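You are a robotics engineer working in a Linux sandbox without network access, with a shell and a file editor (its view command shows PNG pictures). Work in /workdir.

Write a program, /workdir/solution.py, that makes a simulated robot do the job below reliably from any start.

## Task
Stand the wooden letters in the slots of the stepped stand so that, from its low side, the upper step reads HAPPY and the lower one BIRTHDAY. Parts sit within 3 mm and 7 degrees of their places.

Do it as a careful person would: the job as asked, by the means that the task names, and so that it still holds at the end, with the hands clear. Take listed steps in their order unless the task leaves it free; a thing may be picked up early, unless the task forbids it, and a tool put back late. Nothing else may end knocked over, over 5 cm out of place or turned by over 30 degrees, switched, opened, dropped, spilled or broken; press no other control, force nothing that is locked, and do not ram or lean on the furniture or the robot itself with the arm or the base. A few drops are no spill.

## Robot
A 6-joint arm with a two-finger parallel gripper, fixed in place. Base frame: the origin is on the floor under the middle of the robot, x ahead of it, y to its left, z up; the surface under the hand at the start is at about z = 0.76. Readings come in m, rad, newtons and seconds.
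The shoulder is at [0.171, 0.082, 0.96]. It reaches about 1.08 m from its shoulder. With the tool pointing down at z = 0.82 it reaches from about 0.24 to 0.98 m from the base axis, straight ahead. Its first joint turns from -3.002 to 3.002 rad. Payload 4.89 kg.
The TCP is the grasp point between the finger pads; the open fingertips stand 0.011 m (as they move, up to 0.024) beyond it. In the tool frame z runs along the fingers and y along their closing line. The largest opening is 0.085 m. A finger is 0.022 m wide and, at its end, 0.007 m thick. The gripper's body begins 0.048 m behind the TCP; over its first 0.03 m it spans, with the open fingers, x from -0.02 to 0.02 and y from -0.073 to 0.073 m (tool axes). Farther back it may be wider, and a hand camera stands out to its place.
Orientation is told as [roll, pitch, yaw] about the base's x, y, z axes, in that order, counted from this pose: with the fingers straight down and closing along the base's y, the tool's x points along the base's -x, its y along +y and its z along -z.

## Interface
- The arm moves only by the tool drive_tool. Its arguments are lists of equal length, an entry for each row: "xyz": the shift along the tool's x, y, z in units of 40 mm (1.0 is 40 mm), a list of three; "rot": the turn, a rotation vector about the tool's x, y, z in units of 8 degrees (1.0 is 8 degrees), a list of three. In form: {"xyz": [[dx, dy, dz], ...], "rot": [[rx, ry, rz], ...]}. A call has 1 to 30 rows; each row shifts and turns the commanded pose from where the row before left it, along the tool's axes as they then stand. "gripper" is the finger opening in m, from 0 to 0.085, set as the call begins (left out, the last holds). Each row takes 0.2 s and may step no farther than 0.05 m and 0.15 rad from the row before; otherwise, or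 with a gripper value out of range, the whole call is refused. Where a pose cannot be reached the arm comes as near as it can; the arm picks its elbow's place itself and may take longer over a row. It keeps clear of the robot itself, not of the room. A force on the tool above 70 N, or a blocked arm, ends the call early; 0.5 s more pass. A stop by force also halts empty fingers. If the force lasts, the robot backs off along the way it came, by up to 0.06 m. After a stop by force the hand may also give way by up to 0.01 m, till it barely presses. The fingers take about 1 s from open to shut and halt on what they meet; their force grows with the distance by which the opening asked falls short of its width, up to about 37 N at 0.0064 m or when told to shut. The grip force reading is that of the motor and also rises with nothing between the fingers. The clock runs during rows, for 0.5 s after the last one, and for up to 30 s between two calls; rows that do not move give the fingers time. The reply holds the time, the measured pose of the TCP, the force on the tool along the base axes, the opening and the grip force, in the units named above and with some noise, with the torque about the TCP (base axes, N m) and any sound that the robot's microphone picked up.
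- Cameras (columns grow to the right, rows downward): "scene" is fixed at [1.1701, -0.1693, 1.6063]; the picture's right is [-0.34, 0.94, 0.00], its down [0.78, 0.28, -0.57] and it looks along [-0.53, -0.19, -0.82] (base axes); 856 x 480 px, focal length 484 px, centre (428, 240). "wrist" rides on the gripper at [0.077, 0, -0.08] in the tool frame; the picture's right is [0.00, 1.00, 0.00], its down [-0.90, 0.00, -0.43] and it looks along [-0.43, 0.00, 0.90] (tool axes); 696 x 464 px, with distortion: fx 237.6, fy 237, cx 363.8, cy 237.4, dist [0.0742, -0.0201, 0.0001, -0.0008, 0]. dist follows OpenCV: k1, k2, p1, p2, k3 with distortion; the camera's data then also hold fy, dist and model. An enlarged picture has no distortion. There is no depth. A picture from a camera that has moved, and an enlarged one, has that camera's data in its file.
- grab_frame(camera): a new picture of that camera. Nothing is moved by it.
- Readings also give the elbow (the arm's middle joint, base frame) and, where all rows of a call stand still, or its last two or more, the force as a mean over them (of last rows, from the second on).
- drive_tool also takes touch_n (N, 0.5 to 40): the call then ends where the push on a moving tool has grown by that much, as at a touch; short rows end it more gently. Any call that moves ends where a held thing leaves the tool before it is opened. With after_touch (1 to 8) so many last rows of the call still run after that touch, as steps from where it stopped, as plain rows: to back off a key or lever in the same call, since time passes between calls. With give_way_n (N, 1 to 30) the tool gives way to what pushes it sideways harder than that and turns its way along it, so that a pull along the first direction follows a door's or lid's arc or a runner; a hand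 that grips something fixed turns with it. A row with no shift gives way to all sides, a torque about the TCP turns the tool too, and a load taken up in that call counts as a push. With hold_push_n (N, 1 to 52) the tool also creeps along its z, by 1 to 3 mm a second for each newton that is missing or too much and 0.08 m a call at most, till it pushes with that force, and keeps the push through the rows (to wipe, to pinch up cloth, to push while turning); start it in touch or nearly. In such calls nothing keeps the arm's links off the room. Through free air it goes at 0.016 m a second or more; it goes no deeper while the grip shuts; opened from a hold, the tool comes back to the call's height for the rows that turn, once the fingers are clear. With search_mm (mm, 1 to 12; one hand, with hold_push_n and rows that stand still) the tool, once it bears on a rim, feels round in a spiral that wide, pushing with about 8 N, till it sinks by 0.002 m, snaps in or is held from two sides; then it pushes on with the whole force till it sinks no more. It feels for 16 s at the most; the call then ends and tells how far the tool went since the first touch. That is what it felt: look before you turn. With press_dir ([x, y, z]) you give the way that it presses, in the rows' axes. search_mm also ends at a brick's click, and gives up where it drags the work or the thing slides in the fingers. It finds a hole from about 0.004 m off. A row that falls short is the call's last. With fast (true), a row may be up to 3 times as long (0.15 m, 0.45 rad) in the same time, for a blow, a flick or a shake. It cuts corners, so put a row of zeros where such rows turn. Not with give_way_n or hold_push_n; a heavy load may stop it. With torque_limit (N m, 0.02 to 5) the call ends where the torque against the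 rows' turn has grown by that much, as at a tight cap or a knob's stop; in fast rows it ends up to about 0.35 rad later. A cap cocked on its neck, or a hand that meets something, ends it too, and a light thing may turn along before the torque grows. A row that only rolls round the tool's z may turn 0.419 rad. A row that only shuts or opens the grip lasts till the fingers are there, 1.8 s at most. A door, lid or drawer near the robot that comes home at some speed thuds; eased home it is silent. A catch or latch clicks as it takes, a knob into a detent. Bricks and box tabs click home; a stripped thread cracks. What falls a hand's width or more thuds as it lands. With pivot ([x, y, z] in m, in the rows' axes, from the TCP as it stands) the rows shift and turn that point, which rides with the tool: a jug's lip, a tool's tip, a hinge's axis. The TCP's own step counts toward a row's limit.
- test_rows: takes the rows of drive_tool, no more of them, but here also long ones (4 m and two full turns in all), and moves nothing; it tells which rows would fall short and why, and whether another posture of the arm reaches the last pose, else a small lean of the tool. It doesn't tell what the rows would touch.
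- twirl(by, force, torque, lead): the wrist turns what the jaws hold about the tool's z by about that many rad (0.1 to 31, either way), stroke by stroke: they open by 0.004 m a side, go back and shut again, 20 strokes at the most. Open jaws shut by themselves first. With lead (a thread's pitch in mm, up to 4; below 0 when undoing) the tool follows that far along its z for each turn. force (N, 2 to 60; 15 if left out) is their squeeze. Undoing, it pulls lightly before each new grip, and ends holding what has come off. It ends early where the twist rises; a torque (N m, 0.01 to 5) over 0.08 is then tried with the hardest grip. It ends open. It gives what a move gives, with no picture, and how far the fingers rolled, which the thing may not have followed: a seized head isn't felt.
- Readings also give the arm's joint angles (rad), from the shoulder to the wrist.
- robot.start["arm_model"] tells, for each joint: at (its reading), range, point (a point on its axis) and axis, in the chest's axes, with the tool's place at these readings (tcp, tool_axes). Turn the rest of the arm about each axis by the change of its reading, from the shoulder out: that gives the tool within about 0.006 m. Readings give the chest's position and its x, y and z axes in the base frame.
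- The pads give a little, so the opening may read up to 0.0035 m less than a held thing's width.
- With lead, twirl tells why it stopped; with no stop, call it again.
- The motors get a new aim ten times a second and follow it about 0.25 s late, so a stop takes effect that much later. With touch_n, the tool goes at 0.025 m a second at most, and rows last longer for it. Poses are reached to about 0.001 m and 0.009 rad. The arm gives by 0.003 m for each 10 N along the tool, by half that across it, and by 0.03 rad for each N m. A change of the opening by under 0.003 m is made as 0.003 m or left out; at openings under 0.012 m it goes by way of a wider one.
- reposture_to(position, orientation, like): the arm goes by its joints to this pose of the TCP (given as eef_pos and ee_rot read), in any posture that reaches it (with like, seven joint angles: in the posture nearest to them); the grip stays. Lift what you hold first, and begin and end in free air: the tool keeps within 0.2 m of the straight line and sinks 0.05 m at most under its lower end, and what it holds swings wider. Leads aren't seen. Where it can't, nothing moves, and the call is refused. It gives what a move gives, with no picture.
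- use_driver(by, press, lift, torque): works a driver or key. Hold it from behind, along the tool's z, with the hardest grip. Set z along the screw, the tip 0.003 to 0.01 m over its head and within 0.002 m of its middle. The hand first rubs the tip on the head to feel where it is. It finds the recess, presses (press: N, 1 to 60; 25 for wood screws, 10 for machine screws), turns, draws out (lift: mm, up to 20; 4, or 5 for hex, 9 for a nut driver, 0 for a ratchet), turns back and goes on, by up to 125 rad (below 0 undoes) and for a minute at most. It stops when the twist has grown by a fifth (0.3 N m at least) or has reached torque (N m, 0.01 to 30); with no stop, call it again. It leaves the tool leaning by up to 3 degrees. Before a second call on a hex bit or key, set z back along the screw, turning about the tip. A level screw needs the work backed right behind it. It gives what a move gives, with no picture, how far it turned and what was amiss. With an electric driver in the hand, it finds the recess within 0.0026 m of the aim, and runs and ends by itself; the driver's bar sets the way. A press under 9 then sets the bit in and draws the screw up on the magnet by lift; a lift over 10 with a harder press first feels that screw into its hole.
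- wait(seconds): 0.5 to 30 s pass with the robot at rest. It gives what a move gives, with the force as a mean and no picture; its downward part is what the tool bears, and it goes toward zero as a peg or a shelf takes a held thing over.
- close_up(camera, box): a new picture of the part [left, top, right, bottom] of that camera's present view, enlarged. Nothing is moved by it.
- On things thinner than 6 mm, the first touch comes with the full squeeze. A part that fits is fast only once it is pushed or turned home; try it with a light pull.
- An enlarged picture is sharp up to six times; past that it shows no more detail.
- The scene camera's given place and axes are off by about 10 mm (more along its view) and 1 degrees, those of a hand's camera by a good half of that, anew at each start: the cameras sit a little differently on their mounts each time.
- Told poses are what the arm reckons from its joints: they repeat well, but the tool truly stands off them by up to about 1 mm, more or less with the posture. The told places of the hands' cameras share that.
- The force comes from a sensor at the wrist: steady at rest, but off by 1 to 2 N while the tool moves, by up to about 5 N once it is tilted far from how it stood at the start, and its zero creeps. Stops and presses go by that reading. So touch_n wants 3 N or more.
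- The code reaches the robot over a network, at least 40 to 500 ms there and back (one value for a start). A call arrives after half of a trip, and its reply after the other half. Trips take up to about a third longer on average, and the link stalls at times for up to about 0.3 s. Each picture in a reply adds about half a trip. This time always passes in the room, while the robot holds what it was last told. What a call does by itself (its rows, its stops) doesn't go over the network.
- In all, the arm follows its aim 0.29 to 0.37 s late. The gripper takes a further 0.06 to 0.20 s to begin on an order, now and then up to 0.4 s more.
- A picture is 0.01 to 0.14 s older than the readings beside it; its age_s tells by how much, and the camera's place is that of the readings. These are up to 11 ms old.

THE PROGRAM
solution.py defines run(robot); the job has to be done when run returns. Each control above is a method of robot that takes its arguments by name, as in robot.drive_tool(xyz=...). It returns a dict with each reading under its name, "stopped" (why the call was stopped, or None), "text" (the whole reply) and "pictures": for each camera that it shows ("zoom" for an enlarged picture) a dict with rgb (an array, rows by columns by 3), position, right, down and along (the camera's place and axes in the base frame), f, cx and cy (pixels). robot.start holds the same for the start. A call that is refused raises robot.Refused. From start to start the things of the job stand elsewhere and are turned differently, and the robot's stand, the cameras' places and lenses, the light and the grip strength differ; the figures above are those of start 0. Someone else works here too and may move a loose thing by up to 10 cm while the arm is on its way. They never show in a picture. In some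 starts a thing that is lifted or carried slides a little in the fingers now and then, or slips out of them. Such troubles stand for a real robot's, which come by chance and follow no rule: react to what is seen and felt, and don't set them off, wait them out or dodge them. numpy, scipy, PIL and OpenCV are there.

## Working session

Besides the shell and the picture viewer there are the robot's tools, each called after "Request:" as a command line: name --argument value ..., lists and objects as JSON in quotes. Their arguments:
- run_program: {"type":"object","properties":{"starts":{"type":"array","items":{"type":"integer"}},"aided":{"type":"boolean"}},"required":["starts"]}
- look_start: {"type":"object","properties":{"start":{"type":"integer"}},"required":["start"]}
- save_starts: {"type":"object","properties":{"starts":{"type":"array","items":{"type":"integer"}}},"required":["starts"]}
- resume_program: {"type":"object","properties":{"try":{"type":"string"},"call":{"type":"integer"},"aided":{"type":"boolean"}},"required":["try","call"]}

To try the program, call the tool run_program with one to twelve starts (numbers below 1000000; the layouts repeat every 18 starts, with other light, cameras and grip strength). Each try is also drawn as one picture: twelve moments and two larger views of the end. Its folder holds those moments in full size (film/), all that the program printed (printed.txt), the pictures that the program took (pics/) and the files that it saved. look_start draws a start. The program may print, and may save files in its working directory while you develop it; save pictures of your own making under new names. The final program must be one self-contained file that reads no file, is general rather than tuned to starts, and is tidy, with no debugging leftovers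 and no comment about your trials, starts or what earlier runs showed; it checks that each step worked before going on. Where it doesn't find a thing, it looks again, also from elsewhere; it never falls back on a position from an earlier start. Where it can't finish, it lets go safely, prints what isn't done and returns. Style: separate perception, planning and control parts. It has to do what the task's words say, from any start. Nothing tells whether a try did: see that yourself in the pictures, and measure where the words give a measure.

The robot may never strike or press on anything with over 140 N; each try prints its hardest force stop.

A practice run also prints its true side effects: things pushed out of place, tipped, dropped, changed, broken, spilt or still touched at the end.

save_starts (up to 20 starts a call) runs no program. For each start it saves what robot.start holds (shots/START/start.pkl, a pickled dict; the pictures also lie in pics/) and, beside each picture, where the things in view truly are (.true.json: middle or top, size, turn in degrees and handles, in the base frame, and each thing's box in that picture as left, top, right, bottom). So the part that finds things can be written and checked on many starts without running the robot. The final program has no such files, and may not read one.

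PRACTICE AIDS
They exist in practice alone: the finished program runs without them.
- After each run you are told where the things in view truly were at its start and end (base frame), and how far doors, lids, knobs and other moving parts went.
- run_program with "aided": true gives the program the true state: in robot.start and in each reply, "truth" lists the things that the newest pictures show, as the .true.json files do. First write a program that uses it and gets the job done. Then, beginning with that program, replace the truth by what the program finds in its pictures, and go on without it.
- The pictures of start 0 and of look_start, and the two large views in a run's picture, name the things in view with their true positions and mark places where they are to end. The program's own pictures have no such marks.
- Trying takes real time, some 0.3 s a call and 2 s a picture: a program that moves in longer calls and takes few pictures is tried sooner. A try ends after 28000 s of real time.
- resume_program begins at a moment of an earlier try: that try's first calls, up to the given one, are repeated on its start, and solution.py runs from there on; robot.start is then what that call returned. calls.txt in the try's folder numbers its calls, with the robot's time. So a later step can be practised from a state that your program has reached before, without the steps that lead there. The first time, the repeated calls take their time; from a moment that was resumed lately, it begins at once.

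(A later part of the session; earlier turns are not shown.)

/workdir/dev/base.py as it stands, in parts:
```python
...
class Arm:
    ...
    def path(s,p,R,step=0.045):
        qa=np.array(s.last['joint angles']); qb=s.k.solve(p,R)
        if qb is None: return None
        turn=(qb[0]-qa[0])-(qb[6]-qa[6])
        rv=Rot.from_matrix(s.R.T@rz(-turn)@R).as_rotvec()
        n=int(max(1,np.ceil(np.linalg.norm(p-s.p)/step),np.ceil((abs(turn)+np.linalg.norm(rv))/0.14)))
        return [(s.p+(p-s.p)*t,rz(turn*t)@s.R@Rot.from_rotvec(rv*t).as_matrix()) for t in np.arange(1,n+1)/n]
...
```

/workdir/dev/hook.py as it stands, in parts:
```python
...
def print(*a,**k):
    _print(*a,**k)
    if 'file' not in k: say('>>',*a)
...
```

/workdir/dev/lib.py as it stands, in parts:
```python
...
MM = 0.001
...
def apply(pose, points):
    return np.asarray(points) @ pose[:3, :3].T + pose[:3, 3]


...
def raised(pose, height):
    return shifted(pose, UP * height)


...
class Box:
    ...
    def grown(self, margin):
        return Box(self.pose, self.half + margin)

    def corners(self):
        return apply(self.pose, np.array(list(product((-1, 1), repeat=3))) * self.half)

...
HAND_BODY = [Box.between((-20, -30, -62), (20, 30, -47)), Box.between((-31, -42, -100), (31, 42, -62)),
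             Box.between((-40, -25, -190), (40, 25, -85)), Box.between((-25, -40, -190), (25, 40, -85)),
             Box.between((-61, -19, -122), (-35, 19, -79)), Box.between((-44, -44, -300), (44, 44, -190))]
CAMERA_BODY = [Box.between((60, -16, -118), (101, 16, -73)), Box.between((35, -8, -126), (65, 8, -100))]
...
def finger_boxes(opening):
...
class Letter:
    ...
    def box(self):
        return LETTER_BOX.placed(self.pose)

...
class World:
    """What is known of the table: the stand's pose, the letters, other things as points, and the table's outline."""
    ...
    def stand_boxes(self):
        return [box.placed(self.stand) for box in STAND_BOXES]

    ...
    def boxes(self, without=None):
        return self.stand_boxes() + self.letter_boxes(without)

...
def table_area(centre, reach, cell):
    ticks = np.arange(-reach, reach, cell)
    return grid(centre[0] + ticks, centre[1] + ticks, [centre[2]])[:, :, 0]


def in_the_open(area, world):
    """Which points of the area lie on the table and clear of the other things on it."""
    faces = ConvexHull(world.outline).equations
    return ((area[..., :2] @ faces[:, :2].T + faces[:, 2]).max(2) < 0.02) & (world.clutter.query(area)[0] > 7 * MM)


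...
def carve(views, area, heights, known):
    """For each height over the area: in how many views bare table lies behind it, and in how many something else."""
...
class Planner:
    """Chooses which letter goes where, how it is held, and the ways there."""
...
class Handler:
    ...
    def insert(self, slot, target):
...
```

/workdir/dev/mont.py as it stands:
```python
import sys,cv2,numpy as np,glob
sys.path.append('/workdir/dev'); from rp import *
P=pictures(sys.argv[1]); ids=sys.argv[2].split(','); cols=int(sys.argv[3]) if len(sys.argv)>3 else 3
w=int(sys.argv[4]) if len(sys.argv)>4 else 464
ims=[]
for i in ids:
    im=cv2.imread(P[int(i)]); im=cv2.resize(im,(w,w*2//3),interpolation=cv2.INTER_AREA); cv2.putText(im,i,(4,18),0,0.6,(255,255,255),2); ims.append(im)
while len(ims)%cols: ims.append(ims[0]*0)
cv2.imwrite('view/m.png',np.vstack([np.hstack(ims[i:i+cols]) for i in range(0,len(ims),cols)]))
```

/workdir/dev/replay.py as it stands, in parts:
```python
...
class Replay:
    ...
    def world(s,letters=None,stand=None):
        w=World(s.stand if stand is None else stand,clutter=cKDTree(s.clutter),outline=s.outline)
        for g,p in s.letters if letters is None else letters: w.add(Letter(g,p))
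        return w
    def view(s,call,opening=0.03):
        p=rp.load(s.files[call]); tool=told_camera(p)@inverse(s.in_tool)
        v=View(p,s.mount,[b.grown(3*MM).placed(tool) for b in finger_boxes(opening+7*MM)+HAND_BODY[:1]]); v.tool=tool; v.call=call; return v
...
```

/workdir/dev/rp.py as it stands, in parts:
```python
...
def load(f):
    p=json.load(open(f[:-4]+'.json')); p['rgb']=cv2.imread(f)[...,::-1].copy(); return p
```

Request:
run_program --starts '[52,55,57,58,59,60]' --aided true

```text
start 52: the program ran to its end; ended at 1309 s after 485 calls; force stops 0; side effects: none; picture: runs/017_start52/film.png
truly, at the start (base frame, m): stepped letter stand middle [0.85, -0.285, 0.796], turned 46.0 degrees; red wooden letter middle [0.623, -0.462, 0.791], turned -66.0 degrees; yellow wooden letter middle [0.736, -0.163, 0.791], turned 62.0 degrees; blue wooden letter middle [0.419, -0.512, 0.791], turned -85.0 degrees; blue wooden letter middle [0.649, -0.332, 0.791], turned 179.0 degrees; green wooden letter middle [0.776, -0.244, 0.791], turned 81.0 degrees; orange wooden letter middle [0.604, -0.531, 0.791], turned 62.0 degrees; teal wooden letter middle [0.939, -0.056, 0.791], turned -103.0 degrees; pink wooden letter middle [0.704, -0.216, 0.791], turned 93.0 degrees; purple wooden letter middle [0.599, -0.373, 0.791], turned 145.0 degrees; red wooden letter middle [0.84, 0.01, 0.791], turned 53.0 degrees; white wooden letter middle [0.689, -0.281, 0.791], turned 2.0 degrees; yellow wooden letter middle [1.055, -0.055, 0.791], turned 65.0 degrees; green wooden letter middle [0.814, -0.159, 0.791], turned 114.0 degrees; blue washing bowl middle [0.396, -0.721, 0.801], turned -45.0 degrees
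truly, at the end (base frame, m): stepped letter stand middle [0.85, -0.285, 0.796], turned 46.0 degrees; red wooden letter middle [0.771, -0.33, 0.851], turned -134.0 degrees; yellow wooden letter middle [0.802, -0.298, 0.851], turned 46.0 degrees; blue wooden letter middle [0.863, -0.235, 0.851], turned 46.0 degrees; blue wooden letter middle [0.832, -0.267, 0.851], turned 46.0 degrees; green wooden letter middle [0.975, -0.191, 0.808], turned -134.0 degrees; orange wooden letter middle [0.76, -0.412, 0.808], turned 46.0 degrees; teal wooden letter middle [0.79, -0.381, 0.808], turned -134.0 degrees; pink wooden letter middle [0.821, -0.349, 0.808], turned 46.0 degrees; purple wooden letter middle [0.852, -0.318, 0.808], turned -134.0 degrees; red wooden letter middle [0.883, -0.286, 0.808], turned 46.0 degrees; white wooden letter middle [0.913, -0.254, 0.808], turned 46.0 degrees; yellow wooden letter middle [0.944, -0.223, 0.808], turned 46.0 degrees; green wooden letter middle [0.893, -0.204, 0.851], turned 46.0 degrees; side plate middle [1.025, -0.403, 0.789], turned -70.0 degrees; side plate middle [1.026, -0.403, 0.782], turned -43.0 degrees
Setback: dropped for practice.
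Setback: the I has slipped out of the fingers.
Setback: dropped for practice.
Setback: the A has slipped out of the fingers.
Setback: dropped for practice.
Setback: the D has slipped out of the fingers.
Setback: dropped for practice.
Setback: the T has slipped out of the fingers.
Setback: dropped for practice.
Setback: the Y has slipped out of the fingers.
The stand reads HAPPY BIRTHDAY.

start 55: the program ran to its end; ended at 1643 s after 632 calls; force stops 0; side effects: none; picture: runs/017_start55/film.png
truly, at the start (base frame, m): stepped letter stand middle [0.439, -0.521, 0.796], turned -135.0 degrees; red wooden letter middle [0.228, -0.664, 0.791], turned 132.0 degrees; yellow wooden letter middle [0.619, -0.321, 0.791], turned 81.0 degrees; blue wooden letter middle [0.123, -0.738, 0.791], turned -40.0 degrees; blue wooden letter middle [0.161, -0.561, 0.791], turned -50.0 degrees; green wooden letter middle [0.814, -0.174, 0.791], turned 111.0 degrees; orange wooden letter middle [0.183, -0.72, 0.791], turned -149.0 degrees; teal wooden letter middle [0.396, -0.322, 0.791], turned 66.0 degrees; pink wooden letter middle [0.46, -0.332, 0.791], turned -161.0 degrees; purple wooden letter middle [0.396, -0.429, 0.791], turned 5.0 degrees; red wooden letter middle [0.632, -0.205, 0.791], turned 77.0 degrees; white wooden letter middle [0.041, -0.718, 0.791], turned 110.0 degrees; yellow wooden letter middle [0.859, -0.25, 0.791], turned 37.0 degrees; green wooden letter middle [0.317, -0.441, 0.791], turned -100.0 degrees
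truly, at the end (base frame, m): stepped letter stand middle [0.439, -0.521, 0.796], turned -135.0 degrees; red wooden letter middle [0.519, -0.478, 0.851], turned -135.0 degrees; yellow wooden letter middle [0.27, -0.551, 0.773], turned 78.0 degrees; blue wooden letter middle [0.457, -0.54, 0.851], turned -136.0 degrees; blue wooden letter middle [0.426, -0.57, 0.851], turned -135.0 degrees; green wooden letter middle [0.313, -0.612, 0.808], turned 45.0 degrees; orange wooden letter middle [0.531, -0.396, 0.808], turned -135.0 degrees; teal wooden letter middle [0.5, -0.427, 0.808], turned 45.0 degrees; pink wooden letter middle [0.469, -0.458, 0.808], turned -135.0 degrees; purple wooden letter middle [0.437, -0.488, 0.808], turned 45.0 degrees; red wooden letter middle [0.407, -0.52, 0.808], turned 44.0 degrees; white wooden letter middle [0.375, -0.55, 0.808], turned -136.0 degrees; yellow wooden letter middle [0.344, -0.581, 0.808], turned 45.0 degrees; green wooden letter middle [0.395, -0.601, 0.851], turned -135.0 degrees; side plate middle [0.671, -0.615, 0.789], turned -70.0 degrees; side plate middle [0.672, -0.615, 0.782], turned -43.0 degrees
Setback: the arm stopped in row 23: the held thing left the tool.
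Setback: the B has slipped out of the fingers.
Setback: dropped for practice.
Setback: the A has slipped out of the fingers.
Setback: dropped for practice.
Setback: the H has slipped out of the fingers.
Setback: dropped for practice.
Setback: the A has slipped out of the fingers.
Setback: dropped for practice.
Setback: the D has slipped out of the fingers.
Setback: dropped for practice.
Setback: the H has slipped out of the fingers.
Setback: the arm stopped in row 7: the held thing left the tool.
Setback: the D has slipped out of the fingers.
Setback: the arm stopped in row 4: the held thing left the tool.
Setback: the A has slipped out of the fingers.
Not done: the A on the upper step.

start 57: the program ran to its end; ended at 2171 s after 972 calls; force stops 0; side effects: none; picture: runs/017_start57/film.png
truly, at the start (base frame, m): stepped letter stand middle [0.728, -0.317, 0.796], turned -133.0 degrees; red wooden letter middle [0.585, -0.336, 0.791], turned -171.0 degrees; yellow wooden letter middle [0.969, 0.038, 0.791], turned 54.0 degrees; blue wooden letter middle [0.458, -0.489, 0.791], turned 75.0 degrees; blue wooden letter middle [0.634, -0.259, 0.791], turned -92.0 degrees; green wooden letter middle [1.117, -0.062, 0.791], turned -171.0 degrees; orange wooden letter middle [0.495, -0.575, 0.791], turned -55.0 degrees; teal wooden letter middle [0.73, -0.152, 0.791], turned 43.0 degrees; pink wooden letter middle [0.505, -0.28, 0.791], turned 35.0 degrees; purple wooden letter middle [0.545, -0.371, 0.791], turned 85.0 degrees; red wooden letter middle [0.893, 0.028, 0.791], turned 9.0 degrees; white wooden letter middle [0.278, -0.531, 0.791], turned -64.0 degrees; yellow wooden letter middle [1.033, -0.181, 0.791], turned -43.0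 degrees; green wooden letter middle [0.623, -0.167, 0.791], turned -125.0 degrees
truly, at the end (base frame, m): stepped letter stand middle [0.729, -0.318, 0.796], turned -133.0 degrees; red wooden letter middle [0.807, -0.272, 0.851], turned -133.0 degrees; yellow wooden letter middle [0.778, -0.304, 0.851], turned 47.0 degrees; blue wooden letter middle [0.467, -0.583, 0.767], turned -21.0 degrees; blue wooden letter middle [0.718, -0.368, 0.851], turned -133.0 degrees; green wooden letter middle [0.958, -0.031, 0.767], turned 164.0 degrees; orange wooden letter middle [0.816, -0.189, 0.808], turned -133.0 degrees; teal wooden letter middle [0.786, -0.221, 0.808], turned 47.0 degrees; pink wooden letter middle [0.756, -0.254, 0.808], turned -133.0 degrees; purple wooden letter middle [0.726, -0.286, 0.808], turned 47.0 degrees; red wooden letter middle [0.696, -0.318, 0.808], turned 47.0 degrees; white wooden letter middle [0.666, -0.35, 0.808], turned -133.0 degrees; yellow wooden letter middle [0.636, -0.383, 0.808], turned -133.0 degrees; green wooden letter middle [0.606, -0.414, 0.808], turned -133.0 degrees; blue washing bowl middle [0.326, -0.721, 0.801], turned -45.0 degrees; glass cake dome middle [0.736, -0.636, 0.862], turned -45.0 degrees
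Setback: dropped for practice.
Setback: the B has slipped out of the fingers.
Setback: dropped for practice.
Setback: the R has slipped out of the fingers.
Setback: dropped for practice.
Setback: the A has slipped out of the fingers.
Setback: the arm stopped in row 7: the held thing left the tool.
Setback: the P has slipped out of the fingers.
Setback: dropped for practice.
Setback: the Y has slipped out of the fingers.
Setback: the fingers met something on the way to the P.
Setback: the fingers met something on the way to the P.
Setback: the fingers met something on the way to the P.
Setback: the fingers met something on the way to the P.
Setback: the fingers met something on the way to the P.
Setback: the fingers met something on the way to the P.
Setback: the fingers met something on the way to the P.
Setback: the fingers met something on the way to the P.
Setback: the fingers met something on the way to the P.
Setback: the fingers met something on the way to the P.
Setback: the fingers met something on the way to the P.
Setback: the fingers met something on the way to the P.
Setback: the fingers met something on the way to the P.
Setback: the fingers met something on the way to the P.
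Setback: the fingers met something on the way to the P.
Setback: the fingers met something on the way to the P.
Setback: the fingers met something on the way to the P.
Setback: the fingers met something on the way to the P.
Setback: the fingers met something on the way to the P.
Setback: the fingers met something on the way to the P.
Setback: the fingers met something on the way to the P.
Setback: the fingers met something on the way to the P.
Setback: the fingers met something on the way to the P.
Setback: the fingers met something on the way to the P.
Setback: the fingers met something on the way to the P.
Setback: the fingers met something on the way to the P.
Setback: the fingers met something on the way to the P.
Not done: the P on the upper step.
Not done: the Y on the upper step.

start 58: the program ran to its end; ended at 1943 s after 875 calls; force stops 0; side effects: none; picture: runs/017_start58/film.png
truly, at the start (base frame, m): stepped letter stand middle [0.708, -0.34, 0.796], turned -135.0 degrees; red wooden letter middle [0.628, -0.248, 0.791], turned 97.0 degrees; yellow wooden letter middle [0.96, -0.116, 0.791], turned 138.0 degrees; blue wooden letter middle [0.319, -0.512, 0.791], turned 70.0 degrees; blue wooden letter middle [0.365, -0.591, 0.791], turned -108.0 degrees; green wooden letter middle [0.893, -0.076, 0.791], turned 148.0 degrees; orange wooden letter middle [0.514, -0.409, 0.791], turned 22.0 degrees; teal wooden letter middle [0.647, -0.195, 0.791], turned 74.0 degrees; pink wooden letter middle [0.59, -0.33, 0.791], turned 119.0 degrees; purple wooden letter middle [0.478, -0.449, 0.791], turned -45.0 degrees; red wooden letter middle [0.863, -0.134, 0.791], turned 31.0 degrees; white wooden letter middle [0.543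, -0.304, 0.791], turned -148.0 degrees; yellow wooden letter middle [0.777, -0.15, 0.791], turned -17.0 degrees; green wooden letter middle [0.719, -0.219, 0.791], turned -116.0 degrees
truly, at the end (base frame, m): stepped letter stand middle [0.708, -0.34, 0.796], turned -135.0 degrees; red wooden letter middle [0.789, -0.295, 0.851], turned 45.0 degrees; yellow wooden letter middle [0.758, -0.327, 0.851], turned -135.0 degrees; blue wooden letter middle [0.727, -0.358, 0.851], turned -135.0 degrees; blue wooden letter middle [0.695, -0.389, 0.851], turned -135.0 degrees; green wooden letter middle [0.665, -0.42, 0.851], turned 45.0 degrees; orange wooden letter middle [0.799, -0.214, 0.808], turned -135.0 degrees; teal wooden letter middle [0.768, -0.245, 0.808], turned 45.0 degrees; pink wooden letter middle [0.738, -0.276, 0.808], turned -136.0 degrees; purple wooden letter middle [0.707, -0.307, 0.808], turned 45.0 degrees; red wooden letter middle [0.676, -0.339, 0.808], turned 45.0 degrees; white wooden letter middle [0.645, -0.37, 0.808], turned -135.0 degrees; yellow wooden letter middle [0.613, -0.401, 0.808], turned 45.0 degrees; green wooden letter middle [0.582, -0.431, 0.808], turned -135.0 degrees; side plate middle [0.919, -0.438, 0.789], turned -70.0 degrees; side plate middle [0.92, -0.438, 0.782], turned -43.0 degrees
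Setback: dropped for practice.
Setback: the B has slipped out of the fingers.
Setback: dropped for practice.
Setback: the Y has slipped out of the fingers.
Setback: dropped for practice.
Setback: the T has slipped out of the fingers.
Setback: the arm stopped in row 5: the held thing left the tool.
Setback: the R has slipped out of the fingers.
Setback: dropped for practice.
Setback: the D has slipped out of the fingers.
Setback: the arm stopped in row 12: the held thing left the tool.
Setback: the P has slipped out of the fingers.
Setback: dropped for practice.
Setback: the P has slipped out of the fingers.
Setback: dropped for practice.
Setback: the A has slipped out of the fingers.
Setback: dropped for practice.
Setback: the H has slipped out of the fingers.
Setback: the arm stopped in row 5: the held thing left the tool.
Setback: the P has slipped out of the fingers.
The stand reads HAPPY BIRTHDAY.

start 59: the program ran to its end; ended at 1234 s after 531 calls; force stops 0; side effects: none; picture: runs/017_start59/film.png
truly, at the start (base frame, m): stepped letter stand middle [0.708, -0.411, 0.796], turned -135.0 degrees; red wooden letter middle [0.563, -0.388, 0.791], turned -147.0 degrees; yellow wooden letter middle [0.823, -0.036, 0.791], turned 58.0 degrees; blue wooden letter middle [0.546, -0.576, 0.791], turned 128.0 degrees; blue wooden letter middle [0.46, -0.642, 0.791], turned 23.0 degrees; green wooden letter middle [0.7, -0.197, 0.791], turned -157.0 degrees; orange wooden letter middle [0.495, -0.379, 0.791], turned -175.0 degrees; teal wooden letter middle [0.796, -0.105, 0.791], turned -118.0 degrees; pink wooden letter middle [0.455, -0.725, 0.791], turned -80.0 degrees; purple wooden letter middle [0.622, -0.361, 0.791], turned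 84.0 degrees; red wooden letter middle [0.948, -0.142, 0.791], turned -13.0 degrees; white wooden letter middle [0.417, -0.57, 0.791], turned -51.0 degrees; yellow wooden letter middle [0.898, -0.068, 0.791], turned -149.0 degrees; green wooden letter middle [0.804, -0.172, 0.791], turned -171.0 degrees
truly, at the end (base frame, m): stepped letter stand middle [0.708, -0.411, 0.796], turned -135.0 degrees; red wooden letter middle [0.675, -0.409, 0.808], turned -135.0 degrees; yellow wooden letter middle [0.757, -0.398, 0.851], turned 45.0 degrees; blue wooden letter middle [0.726, -0.43, 0.851], turned -135.0 degrees; blue wooden letter middle [0.695, -0.461, 0.851], turned -135.0 degrees; green wooden letter middle [0.582, -0.503, 0.808], turned -135.0 degrees; orange wooden letter middle [0.8, -0.286, 0.808], turned -135.0 degrees; teal wooden letter middle [0.769, -0.316, 0.808], turned -135.0 degrees; pink wooden letter middle [0.737, -0.348, 0.808], turned -135.0 degrees; purple wooden letter middle [0.707, -0.379, 0.808], turned 45.0 degrees; red wooden letter middle [0.788, -0.367, 0.851], turned -135.0 degrees; white wooden letter middle [0.644, -0.441, 0.808], turned -135.0 degrees; yellow wooden letter middle [0.613, -0.472, 0.808], turned -135.0 degrees; green wooden letter middle [0.663, -0.492, 0.851], turned -135.0 degrees; side plate middle [0.919, -0.509, 0.789], turned -70.0 degrees; side plate middle [0.92, -0.509, 0.782], turned -43.0 degrees
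Setback: dropped for practice.
Setback: the B has slipped out of the fingers.
Setback: dropped for practice.
Setback: the I has slipped out of the fingers.
Setback: dropped for practice.
Setback: the R has slipped out of the fingers.
Setback: dropped for practice.
Setback: the D has slipped out of the fingers.
Setback: dropped for practice.
Setback: the H has slipped out of the fingers.
The stand reads HAPPY BIRTHDAY.

start 60: the program ran to its end; ended at 1795 s after 709 calls; force stops 0; side effects: none; picture: runs/017_start60/film.png
truly, at the start (base frame, m): stepped letter stand middle [0.729, -0.262, 0.796], turned -132.0 degrees; red wooden letter middle [0.643, -0.213, 0.791], turned -154.0 degrees; yellow wooden letter middle [1.018, -0.058, 0.791], turned 117.0 degrees; blue wooden letter middle [0.293, -0.416, 0.791], turned -134.0 degrees; blue wooden letter middle [0.526, -0.617, 0.791], turned 33.0 degrees; green wooden letter middle [0.999, 0.088, 0.791], turned -24.0 degrees; orange wooden letter middle [0.387, -0.413, 0.791], turned 115.0 degrees; teal wooden letter middle [0.676, -0.086, 0.791], turned 177.0 degrees; pink wooden letter middle [0.44, -0.302, 0.791], turned -10.0 degrees; purple wooden letter middle [0.561, -0.223, 0.791], turned 40.0 degrees; red wooden letter middle [0.901, 0.007, 0.791], turned 134.0 degrees; white wooden letter middle [0.606, -0.144, 0.791], turned 48.0 degrees; yellow wooden letter middle [0.907, -0.07, 0.791], turned 5.0 degrees; green wooden letter middle [0.69, -0.159, 0.791], turned -176.0 degrees
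truly, at the end (base frame, m): stepped letter stand middle [0.729, -0.262, 0.796], turned -132.0 degrees; red wooden letter middle [0.808, -0.214, 0.851], turned -132.0 degrees; yellow wooden letter middle [0.637, -0.327, 0.808], turned 47.0 degrees; blue wooden letter middle [0.719, -0.311, 0.851], turned -132.0 degrees; blue wooden letter middle [0.749, -0.279, 0.851], turned -132.0 degrees; green wooden letter middle [0.607, -0.36, 0.808], turned 48.0 degrees; orange wooden letter middle [0.814, -0.131, 0.808], turned -132.0 degrees; teal wooden letter middle [0.784, -0.164, 0.808], turned -132.0 degrees; pink wooden letter middle [0.756, -0.197, 0.808], turned -132.0 degrees; purple wooden letter middle [0.726, -0.229, 0.808], turned 48.0 degrees; red wooden letter middle [0.697, -0.262, 0.808], turned 48.0 degrees; white wooden letter middle [0.667, -0.294, 0.808], turned -132.0 degrees; yellow wooden letter middle [0.569, -0.319, 0.773], turned -25.0 degrees; green wooden letter middle [0.689, -0.344, 0.851], turned 48.0 degrees; side plate middle [0.954, -0.332, 0.789], turned -70.0 degrees; side plate middle [0.955, -0.332, 0.782], turned -43.0 degrees
Setback: dropped for practice.
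Setback: the Y has slipped out of the fingers.
Setback: dropped for practice.
Setback: the T has slipped out of the fingers.
Setback: dropped for practice.
Setback: the A has slipped out of the fingers.
Setback: dropped for practice.
Setback: the R has slipped out of the fingers.
Setback: dropped for practice.
Setback: the D has slipped out of the fingers.
Setback: dropped for practice.
Setback: the H has slipped out of the fingers.
Setback: the arm stopped in row 18: the held thing left the tool.
Setback: the D has slipped out of the fingers.
Setback: the arm stopped in row 7: the held thing left the tool.
Setback: the H has slipped out of the fingers.
Setback: the arm stopped in row 5: the held thing left the tool.
Setback: the H has slipped out of the fingers.
Not done: the A on the upper step.
```

```bash
cd /workdir; f(){ grep -vE "^[0-9]+   (along|stand 0|lower|sight|WIGG)|slipped out|for practice|seated \[\]|standi \[\]| slot 15" runs/017_start$1/log.txt | sed -E 's/LOOKED ([0-9]+) [^m]*missing/LOOKED \1 missing/; s/ real [0-9]+//' | cut -c1-200; }; echo == 55; f 55 | tail -32; echo == 60; f 60 | grep -E "A|NO" | tail -24
```

```text
== 55
371 LOOKED 8 missing [] [('B', [-141, -96, 7], 90, -90), ('A', [69, -145, 7], 90, 90)]
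425 DROP A 15 29 [-204.   43.   95.]
451    standi [(0.75, 'A', [-227, 48, 30], 0, 0)]
451 LOOKED 8 missing [] [('B', [-141, -96, 7], 90, -90), ('A', [68, -145, 7], 90, 90)]
524 DROP D 10 24 [ 309. -102.   95.]
559    fallen [(0.69, 'D', [366, -128, 7], 90, -90)]
559 LOOKED 8 missing [] [('B', [-141, -95, 7], 90, -90), ('A', [68, -145, 7], 90, 90), ('D', [366, -128, 7], 90, -90)]
695 DROP H 7 21 [214. -44.  96.]
732    fallen [(0.68, 'H', [250, 42, 7], 90, -90)]
732 LOOKED 8 missing [] [('B', [-140, -94, 7], 90, -90), ('A', [69, -145, 7], 90, 90), ('D', [367, -128, 7], 90, -90), ('H', [250, 42, 7], 90, -90)]
822 MOVE B park 33 tilt 30 cost 7.1 [ 0.473 -0.355  0.766]
904 MOVE D lay 35 tilt 15 cost 4.3 [ 0.088 -0.688  0.766]
940 MOVE P park 15 tilt 0 cost 0.4 [ 0.163 -0.561  0.789]
970 MOVE P park 15 tilt 0 cost 0.4 [ 0.126 -0.742  0.789]
1000 MOVE H lay 62 tilt 20 cost 5.3 [ 0.292 -0.728  0.766]
1044 MOVE D park 35 tilt 45 cost 3.6 [ 0.185 -0.675  0.766]
1063 >> Setback: the arm stopped in row 7: the held thing left the tool.
1091    fallen [(0.6, 'D', [379, -72, 7], 90, 90)]
1091 LOOKED 8 missing [] [('A', [69, -146, 7], 90, 90), ('H', [271, 21, 7], 90, -90), ('D', [379, -72, 7], 90, 90)]
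1091 MOVE P park 15 tilt 0 cost 0.6 [ 0.083 -0.752  0.789]
1138 MOVE D park 35 tilt 30 cost 3.4 [ 0.119 -0.737  0.766]
1256 LOOKED 8 missing [] [('A', [68, -145, 7], 90, 90), ('H', [271, 20, 7], 90, -90)]
1384 MOVE A lay 62 tilt 0 cost 5.1 [ 0.288 -0.466  0.765]
1424 MOVE A park 35 tilt 45 cost 5.2 [ 0.285 -0.475  0.766]
1480 >> Setback: the arm stopped in row 4: the held thing left the tool.
1508    fallen [(0.71, 'A', [141, -97, 13], 104, 0)]
1508 LOOKED 8 missing [] [('H', [271, 20, 7], 90, -90), ('A', [141, -97, 13], 104, 0)]
1508 MOVE H park 35 tilt 45 cost 3.5 [ 0.261 -0.727  0.766]
1602 NO MOVE [('A', [141, -96, 13], 104, 0)]
1634 LOOKED 8 missing [] [('A', [140, -97, 12], 104, 0)]
1634 NO MOVE [('A', [140, -97, 12], 104, 0)]
1642 >> Not done: the A on the upper step.
== 60
361 DROP A 19 21 [110. -24.  95.]
389    fallen [(0.75, 'A', [163, -92, 12], 104, 0)]
389 LOOKED 8 missing [] [('Y', [76, -93, 7], 90, -90), ('T', [-26, -104, 7], 90, 90), ('H', [12, -127, 7], 90, -90), ('A', [163, -92, 12], 104, 0)]
550    fallen [(0.75, 'A', [149, -79, 12], 104, 0)]
550 LOOKED 8 missing [] [('Y', [76, -93, 7], 90, -90), ('T', [-26, -104, 7], 90, 90), ('H', [12, -127, 7], 90, -90), ('R', [201, -128, 7], 90, 90), ('A', [149, -79, 12], 104, 0)]
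630 LOOKED 8 missing [] [('T', [-27, -104, 7], 90, 90), ('H', [11, -127, 7], 90, -90), ('R', [201, -127, 7], 90, 90), ('A', [149, -79, 12], 104, 0), ('D', [54, -85, 16], 97, 63), ('Y', [79, -104, 7], 
852 LOOKED 8 missing [] [('R', [264, -122, 7], 90, 90), ('A', [149, -79, 12], 104, 0), ('D', [55, -85, 16], 97, 63), ('Y', [79, -104, 7], 90, -90), ('H', [-85, -87, 7], 90, 90)]
1010 LOOKED 8 missing ['D'] [('A', [149, -79, 12], 104, 0), ('Y', [-247, -115, 7], 90, -90), ('H', [-85, -87, 7], 90, 90)]
1068 LOOKED 24 missing [] [('A', [149, -79, 12], 104, 0), ('Y', [-247, -114, 7], 90, -90), ('H', [-85, -87, 7], 90, 90), ('D', [52, -64, 7], 90, -90)]
1146 LOOKED 8 missing ['D'] [('A', [149, -79, 13], 104, 0), ('Y', [-247, -114, 7], 90, -90), ('H', [-85, -87, 7], 90, 90)]
1188 LOOKED 24 missing [] [('A', [149, -79, 13], 104, 0), ('Y', [-247, -115, 7], 90, -90), ('H', [-85, -88, 7], 90, 90), ('D', [209, -66, 7], 90, 90)]
1355 LOOKED 8 missing [] [('A', [149, -79, 13], 104, 0), ('Y', [-247, -114, 7], 90, -90), ('H', [-85, -87, 7], 90, 90)]
1569 LOOKED 8 missing [] [('A', [149, -79, 13], 104, 0), ('H', [-151, -85, 7], 90, 90)]
1661 LOOKED 8 missing [] [('A', [149, -79, 13], 104, 0), ('H', [-21, -113, 17], 90, 0)]
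1753 NO MOVE [('A', [149, -79, 13], 104, 0)]
1786 LOOKED 8 missing [] [('A', [149, -79, 12], 104, 0)]
1786 NO MOVE [('A', [149, -79, 12], 104, 0)]
1795 >> Not done: the A on the upper step.
```

```bash
cd /workdir; grep -n "met something" runs/017_start57/log.txt | head -1; grep -B22 -A22 -m1 "met something" runs/017_start57/log.txt | sed -E 's/LOOKED ([0-9]+) [^m]*missing/LOOKED \1 missing/; s/ real [0-9]+//' | grep -vE "along|stand 0|lower" | cut -c1-200; grep -h "TRUTH" runs/017_*/log.txt | cut -c1-150 | head -40
```

```text
195:1098 >> Setback: the fingers met something on the way to the P.
987 >> Setback: the Y has slipped out of the fingers.
1009    seated []
1009    standi []
1009    fallen [(0.74, 'Y', [-365, -27, 7], 90, 90)]
1009 LOOKED 8 missing [] [('A', [-150, -111, 7], 90, 90), ('P', [372, -11, 7], 90, 90), ('Y', [-365, -27, 7], 90, 90)]
1009 MOVE A park 35 tilt 30 cost 5.1 [ 0.75  -0.132  0.766]
1024   sight A 0.64 -0.4 0.0 -0.1 | -0.0 -0.0 -0.0
1049   sight A 0.82 0.0 0.8 -0.0 | -0.0 -0.0 0.5
1049 MOVE A slot 15 tilt 10 cost 1.1 [ 0.711 -0.125  0.79 ]
1057   sight A 0.89 0.4 0.0 -0.0 | 0.0 0.0 -0.1
1081 MOVE P lay 35 tilt 30 cost 4.2 [ 0.467 -0.584  0.767]
1092   sight P 0.83 -0.4 -0.0 -0.3 | 0.0 -0.0 -0.0
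1098 >> Setback: the fingers met something on the way to the P.
1124 LOOKED 8 missing [] [('P', [372, -12, 7], 90, 90), ('Y', [-365, -27, 7], 90, 90)]
1124 MOVE P lay 35 tilt 30 cost 4.2 [ 0.467 -0.583  0.767]
1134   sight P 0.82 -0.2 0.0 0.1 | 0.0 0.1 -0.0
1139 >> Setback: the fingers met something on the way to the P.
1162 LOOKED 8 missing [] [('P', [372, -12, 7], 90, 90), ('Y', [-366, -27, 7], 90, 90)]
1162 MOVE P lay 35 tilt 30 cost 4.2 [ 0.467 -0.583  0.767]
1172   sight P 0.83 -0.3 0.0 -0.2 | -0.0 0.1 -0.0
1177 >> Setback: the fingers met something on the way to the P.
1204 LOOKED 8 missing [] [('P', [372, -12, 7], 90, 90), ('Y', [-365, -27, 7], 90, 90)]
1204 MOVE P lay 35 tilt 30 cost 4.2 [ 0.467 -0.583  0.767]
1214   sight P 0.84 -0.5 0.0 -0.1 | 0.0 -0.0 -0.0
1220 >> Setback: the fingers met something on the way to the P.
1243 LOOKED 8 missing [] [('P', [372, -12, 7], 90, 90), ('Y', [-366, -27, 7], 90, 90)]
1243 MOVE P lay 35 tilt 30 cost 4.2 [ 0.467 -0.583  0.767]
1252   sight P 0.81 -0.4 0.0 0.1 | 0.0 0.0 -0.0
1258 >> Setback: the fingers met something on the way to the P.
1285 LOOKED 8 missing [] [('P', [372, -12, 7], 90, 90), ('Y', [-365, -27, 7], 90, 90)]
446 TRUTH differs [('D', [-157.0, 162.0, 8.0], 9000)]
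427 TRUTH differs [('A', [-150.0, -113.0, 8.0], 291)]
490 TRUTH differs [('A', [-150.0, -113.0, 8.0], 291)]
543 TRUTH differs [('A', [-150.0, -113.0, 8.0], 292)]
606 TRUTH differs [('A', [-150.0, -113.0, 8.0], 291)]
663 TRUTH differs [('A', [-150.0, -113.0, 8.0], 291), ('B', [-154.0, -25.0, 49.0], 9000)]
980 TRUTH differs [('A', [-97.0, -3.0, 86.0], 211)]
1031 TRUTH differs [('A', [-97.0, -3.0, 86.0], 211)]
1080 TRUTH differs [('A', [-96.0, -3.0, 86.0], 211)]
1137 TRUTH differs [('A', [-97.0, -3.0, 86.0], 211)]
1185 TRUTH differs [('A', [-96.0, -3.0, 86.0], 211)]
1251 TRUTH differs [('A', [-97.0, -3.0, 86.0], 211)]
1398 TRUTH differs [('A', [-97.0, -3.0, 86.0], 211)]
1459 TRUTH differs [('A', [-96.0, -2.0, 86.0], 211)]
1010 TRUTH differs [('D', [52.0, -79.0, 8.0], 9000)]
1068 TRUTH differs [('D', [52.0, -79.0, 8.0], 14)]
1146 TRUTH differs [('D', [210.0, -66.0, 8.0], 9000)]
```

```bash
cd /workdir; awk '$2>1080 && $2<1128' runs/017_start57/calls.txt | tr '\n' ';'; echo; ls runs/017_start57/film; c=$(awk '$2>1090 && $2<1125 && $4=="close_up"{print $1}' runs/017_start57/calls.txt | sed -n '1p;2p;4p;6p' | paste -sd,); python3 dev/mont.py 017_start57 $c 2 600
```

```text
497 1080.8 s drive_tool;498 1081.0 s close_up;499 1087.0 s drive_tool;500 1092.4 s drive_tool;501 1092.5 s close_up;502 1094.1 s drive_tool;503 1097.6 s drive_tool;504 1100.6 s drive_tool;505 1107.0 s drive_tool;506 1107.1 s close_up;507 1107.3 s close_up;508 1112.3 s drive_tool;509 1112.5 s close_up;510 1112.7 s close_up;511 1117.7 s drive_tool;512 1117.8 s close_up;513 1118.0 s close_up;514 1124.5 s drive_tool;515 1124.7 s close_up;516 1124.9 s close_up;
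00_0s.png
01_88s.png
02_134s.png
03_218s.png
04_306s.png
05_515s.png
06_732s.png
07_1079s.png
08_1261s.png
09_1559s.png
10_1828s.png
11_2171s.png
```

View /workdir/view/m.png

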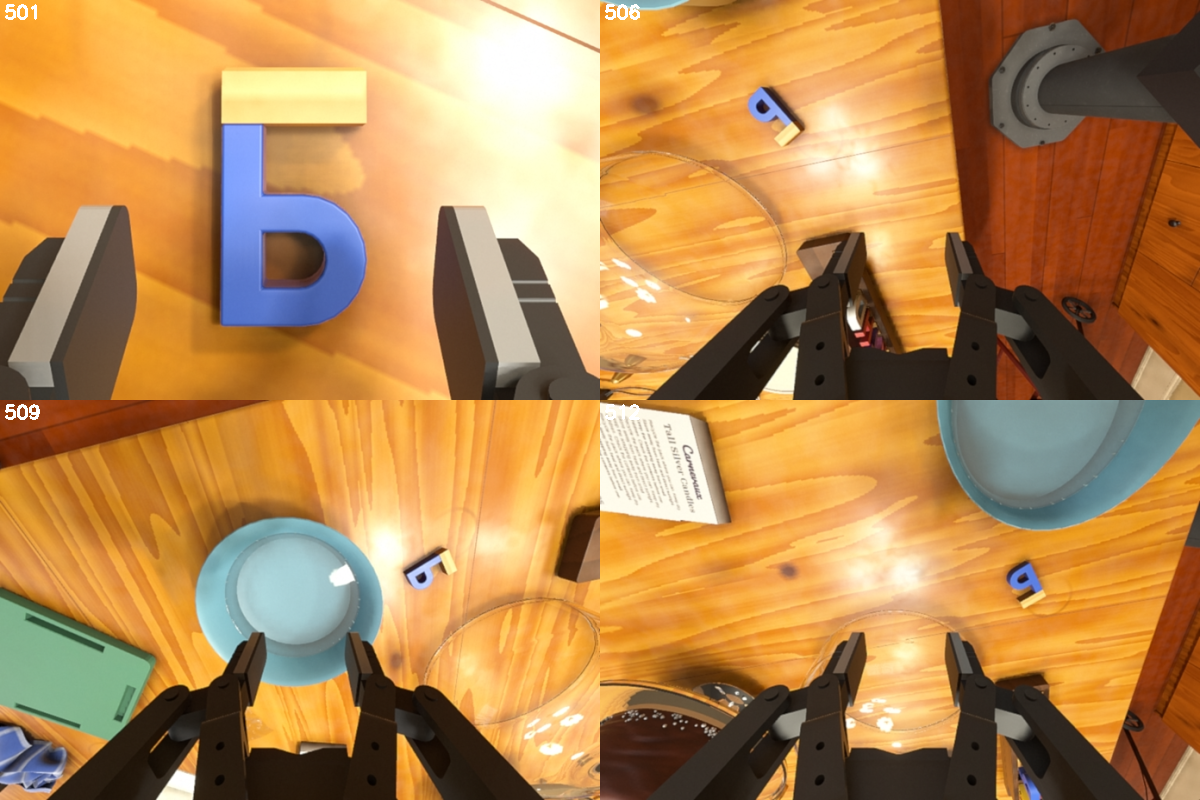

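```bash
cd /workdir; cat > dev/t6.py <<'E'
import sys,json; sys.path.insert(0,'/workdir/dev')
from replay import *
r=Replay('017_start57'); v=r.view(501); tool=raised(v.tool,-Planner.HOVER)
print(np.round(tool,3),r.stand[2,3])
for f in glob.glob('/workdir/shots/3/pics/*.true.json'):
    for t in json.load(open(f))['things']:
        if 'letter' not in t['name']: print(t['name'],t['centre'],t['size'])
skin=apply(tool,np.vstack([b.skin(0.004) for b in finger_boxes(0.051)+HAND_BODY+CAMERA_BODY]))
print('lowest',skin[:,2].min())
d=np.hypot(skin[:,0]-0.326,skin[:,1]+0.721)
for z in np.arange(0.77,0.9,0.01): print(round(z,2),round(d[abs(skin[:,2]-z)<0.005].min(),3),end='; ')
c=r.clutter; dc=np.hypot(c[:,0]-0.326,c[:,1]+0.721); c=c[dc<0.2]; dc=dc[dc<0.2]
print(); print([(round(z,3),round(dc[abs(c[:,2]-z)<0.003].max(),3)) for z in np.unique(c[:,2].round(3))][:14])
E
OMP_NUM_THREADS=1 python3 dev/t6.py
```

```text
[[ 0.308  0.935  0.178  0.46 ]
 [ 0.809 -0.355  0.468 -0.599]
 [ 0.5   -0.    -0.866  0.785]
 [ 0.     0.     0.     1.   ]] 0.7588008233730403
lowest 0.761384759996153
0.77 0.162; 0.78 0.155; 0.79 0.139; 0.8 0.129; 0.81 0.123; 0.82 0.094; 0.83 0.089; 0.84 0.085; 0.85 0.082; 0.86 0.079; 0.87 0.085; 0.88 0.082; 0.89 0.078; 
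[(np.float64(0.759), np.float64(0.19)), (np.float64(0.771), np.float64(0.181)), (np.float64(0.783), np.float64(0.172)), (np.float64(0.795), np.float64(0.164)), (np.float64(0.807), np.float64(0.154)), (np.float64(0.819), np.float64(0.145)), (np.float64(0.831), np.float64(0.136)), (np.float64(0.843), np.float64(0.128)), (np.float64(0.855), np.float64(0.123)), (np.float64(0.867), np.float64(0.122)), (np.float64(0.879), np.float64(0.114)), (np.float64(0.891), np.float64(0.096)), (np.float64(0.903), np.float64(0.077)), (np.float64(0.915), np.float64(0.077))]
```

```bash
cd /workdir; cat > dev/t7.py <<'E'
import sys,json; sys.path.insert(0,'/workdir/dev')
from replay import *
ims=[]
for run in sys.argv[1:]:
    r=Replay(run); t=float(open(r.dir+'/log.txt').readline().split()[0])+0.6
    V=[r.view(c,0.085) for c in r.files if r.times[c]<=t]; w=r.world()
    area, heights = table_area(w.stand[:3, 3], 0.8, 8 * MM), np.arange(0, 0.26, 0.012)
    bare, other = carve(V, area, heights, [box.grown(4 * MM) for box in w.boxes()])
    on=in_the_open(area,World(w.stand,clutter=cKDTree([[0,0,0]]),outline=w.outline)); on=ndimage.binary_erosion(on,iterations=4)
    solid=(bare == 0) & (other >= 2)
    row=[]
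    for mode in (0,1,2):
        layer=ndimage.binary_opening(solid[0]&on,np.ones((3,3))) if mode else solid[0]&on; layers=layer*1
        for k in range(1,len(heights)):
            layer=solid[k]&(ndimage.binary_dilation(layer,np.ones((3,3)) if mode==2 else None) if mode else layer); layers[layer]=k+1
        layers = ndimage.grey_opening(ndimage.grey_closing(layers, 2), 4)
        layers = ndimage.grey_dilation(layers, footprint=np.hypot(*np.mgrid[-2:3, -2:3]) < (2.3 if mode==0 else 1.5))
        im=cv2.applyColorMap(np.uint8(layers*11),cv2.COLORMAP_TURBO); im[layers==0]=np.where(on[layers==0,None],200,120)
        im=cv2.resize(im,None,fx=3,fy=3,interpolation=0)
        def px(p): return tuple(np.int32(((np.array(p[:2])-area[0,0,:2])/0.008+0.5)[::-1]*3).tolist())
        for l in w.letters: cv2.circle(im,px(l.middle),4,(0,0,0),-1)
        for b in w.stand_boxes(): cv2.polylines(im,[cv2.convexHull(np.int32([px(c) for c in b.corners()]))],True,(0,0,0))
        bowl={'57':(0.326,-0.721),'52':(0.396,-0.721)}.get(run[-2:])
        if bowl: cv2.circle(im,px(bowl),int(0.12/0.008*3),(255,255,255),1)
        row.append(im[90:-90,50:-130])
    ims.append(np.hstack(row))
cv2.imwrite('view/m.png',np.vstack(ims))
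E
OMP_NUM_THREADS=1 python3 dev/t7.py 017_start57 017_start52; python3 - <<'E'
import json,glob
for f in glob.glob('/workdir/shots/*/pics/*.true.json'):
    for t in json.load(open(f))['things']:
        if 'bowl' in t['name']: print(t['name'],t['centre'],t['size']); raise SystemExit
E
```

```text
blue washing bowl [0.184, -0.721, 0.801] [0.22, 0.214, 0.082]
```

View /workdir/view/m.png

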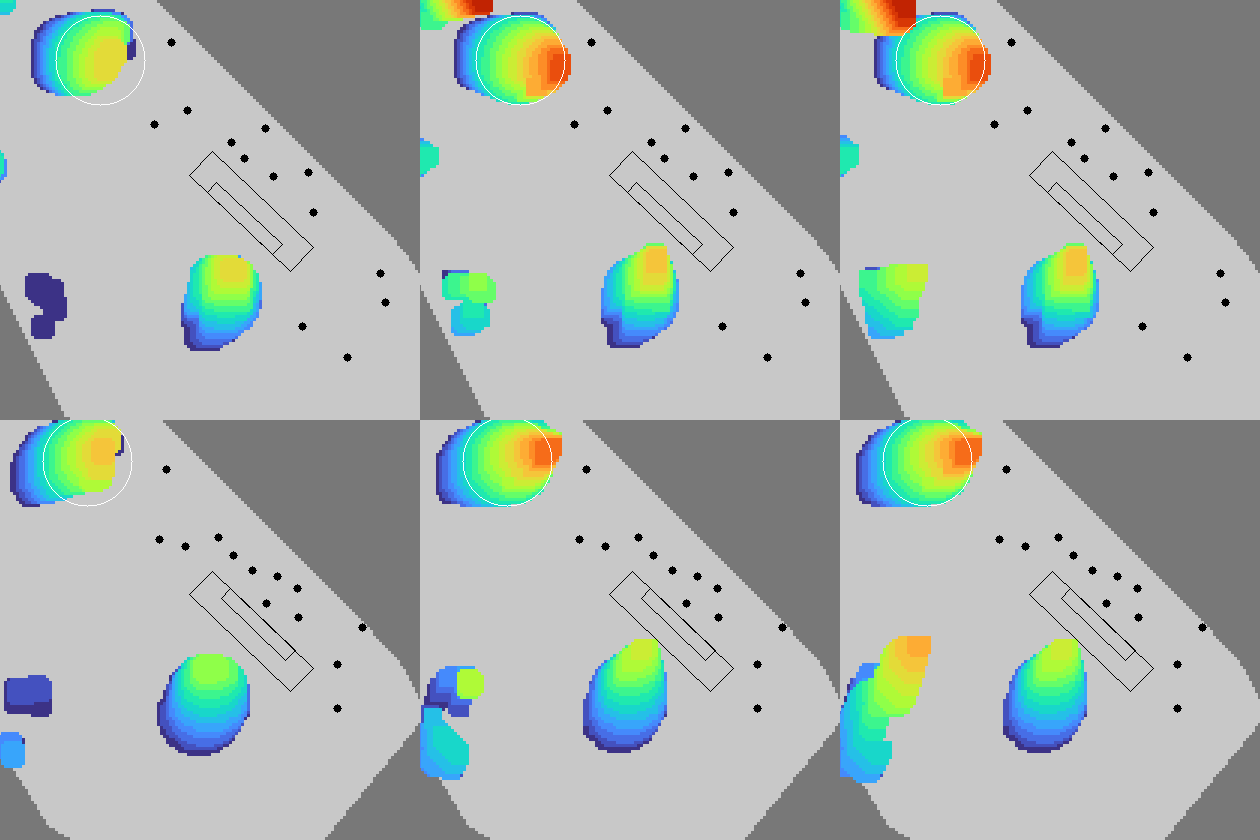

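```bash
cd /workdir; awk '$1>=940 && $1<1750' runs/017_start58/log.txt | grep -vE "^[0-9]+   (along|stand 0|lower|WIGG)|slipped out|for practice|seated \[\]|standi \[\]|TRUTH" | sed -E 's/LOOKED ([0-9]+) [^m]*missing/LOOKED \1 missing/; s/ real [0-9]+//' | cut -c1-190 | head -50; c=$(awk '$2>955 && $2<981 && $4=="close_up"{print $1}' runs/017_start58/calls.txt | tail -8 | sed -n '2p;4p;6p;8p' | paste -sd,); python3 dev/mont.py 017_start58 $c 2 600
```

```text
945   sight A 0.92 -0.1 -0.0 0.0 | -0.0 0.0 0.5
959 DROP A 13 17 [-73.  28. 120.]
980    fallen []
980 LOOKED 8 missing ['A'] [('Y', [-355, -17, 7], 90, -90), ('H', [-38, -101, 7], 90, -90), ('P', [218, -47, 7], 90, -90), ('P', [352, -51, 7], 90, 90)]
1031    fallen []
1031 LOOKED 24 missing ['A'] [('Y', [-355, -17, 7], 90, -90), ('H', [-38, -101, 7], 90, -90), ('P', [219, -47, 7], 90, -90), ('P', [352, -51, 7], 90, 90)]
1080    fallen [(0.39, 'A', [-101, -1, 80], 86, -1)]
1080 LOOKED 24 missing ['A'] [('Y', [-354, -17, 7], 90, -90), ('H', [-37, -101, 7], 90, -90), ('P', [219, -47, 7], 90, -90), ('P', [352, -51, 7], 90, 90)]
1137    fallen [(0.34, 'A', [-99, 5, 83], 73, -73)]
1137 LOOKED 24 missing ['A'] [('Y', [-355, -16, 7], 90, -90), ('H', [-38, -101, 7], 90, -90), ('P', [219, -47, 7], 90, -90), ('P', [352, -51, 7], 90, 90)]
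1185    fallen []
1185 LOOKED 21 missing ['A'] [('Y', [-355, -17, 7], 90, -90), ('H', [-38, -101, 7], 90, -90), ('P', [219, -47, 7], 90, -90), ('P', [352, -51, 7], 90, 90)]
1185 MOVE H lay 62 tilt 0 cost 5.0 [ 0.663 -0.241  0.765]
1212   sight H 0.75 -0.0 0.0 -0.4 | -0.0 0.2 0.0
1224 DROP H 1 11 [ -12. -119.   60.]
1251    fallen []
1251    fallen [(0.71, 'H', [-39, -99, 7], 90, -90)]
1251 LOOKED 8 missing ['A'] [('Y', [-355, -17, 7], 90, -90), ('P', [218, -47, 7], 90, -90), ('P', [352, -51, 7], 90, 90), ('H', [-39, -99, 7], 90, -90)]
1251 MOVE Y lay 35 tilt 15 cost 4.8 [ 0.947 -0.077  0.766]
1290   sight Y 0.77 -0.1 0.0 0.8 | 0.0 0.2 -0.0
1313   sight Y 0.8 0.4 0.0 -1.6 | 0.0 0.0 -0.0
1313 MOVE P lay 62 tilt 20 cost 5.4 [ 0.519 -0.461  0.766]
1322   sight P 0.84 -0.3 0.1 -0.3 | -0.0 0.2 0.0
1344   sight P 0.79 1.6 0.1 1.1 | -0.0 0.0 0.0
1344 MOVE P park 35 tilt 45 cost 3.5 [ 0.422 -0.553  0.765]
1351   sight P 0.84 -0.2 0.1 -1.0 | -0.0 0.1 0.0
1374   sight P 0.88 0.4 1.1 -0.1 | 0.0 0.0 0.0
1374 MOVE P slot 15 tilt 0 cost 0.7 [ 0.434 -0.549  0.789]
1398    fallen [(0.36, 'A', [-96, 0, 92], 46, -46)]
1398 LOOKED 8 missing ['A'] [('Y', [-296, -10, 7], 90, -90), ('P', [216, -130, 7], 90, -90), ('H', [-39, -99, 7], 90, -90)]
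1398 MOVE P slot 15 tilt 0 cost 0.7 [ 0.434 -0.549  0.789]
1421   sight P 0.88 0.2 1.4 -0.1 | 0.0 0.0 -0.2
1429 >> Setback: the arm stopped in row 5: the held thing left the tool.
1459    fallen []
1459    fallen [(0.73, 'P', [401, -50, 7], 90, -90)]
1459 LOOKED 8 missing ['A'] [('Y', [-295, -10, 7], 90, -90), ('P', [215, -131, 7], 90, -90), ('H', [-39, -99, 7], 90, -90), ('P', [401, -50, 7], 90, -90)]
1459 MOVE Y park 35 tilt 30 cost 3.4 [ 0.91  -0.124  0.765]
1488   sight Y 0.79 -0.3 0.1 -1.2 | 0.0 -0.0 -0.0
1512   sight Y 0.75 0.3 -1.5 -0.0 | -0.0 -0.0 -0.3
1512 MOVE Y slot 15 tilt 0 cost 0.6 [ 0.91  -0.124  0.789]
1535    fallen [(0.72, 'A', [-95, -2, 83], 81, 80)]
1535 LOOKED 8 missing [] [('P', [216, -131, 7], 90, -90), ('H', [-39, -99, 7], 90, -90), ('P', [401, -49, 7], 90, -90), ('A', [-95, -2, 83], 81, 80)]
1535 MOVE Y slot 15 tilt 0 cost 0.6 [ 0.91  -0.124  0.789]
1567   sight Y 0.85 -0.4 -1.3 -0.0 | -0.0 0.0 -0.2
1592 MOVE A park 35 tilt 21 cost 5.8 [ 0.774 -0.271  0.842]
1600   sight A 0.67 0.1 0.0 -0.0 | -0.0 0.0 -0.0
1626   sight A 0.89 1.3 -0.1 -0.0 | 0.0 0.0 -0.3
1626 MOVE A slot 15 tilt 0 cost 0.6 [ 0.811 -0.076  0.789]
1634   sight A 0.88 -0.3 0.9 -0.0 | -0.0 -0.0 0.0
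1656 MOVE P park 35 tilt 30 cost 3.3 [ 0.462 -0.399  0.766]
```

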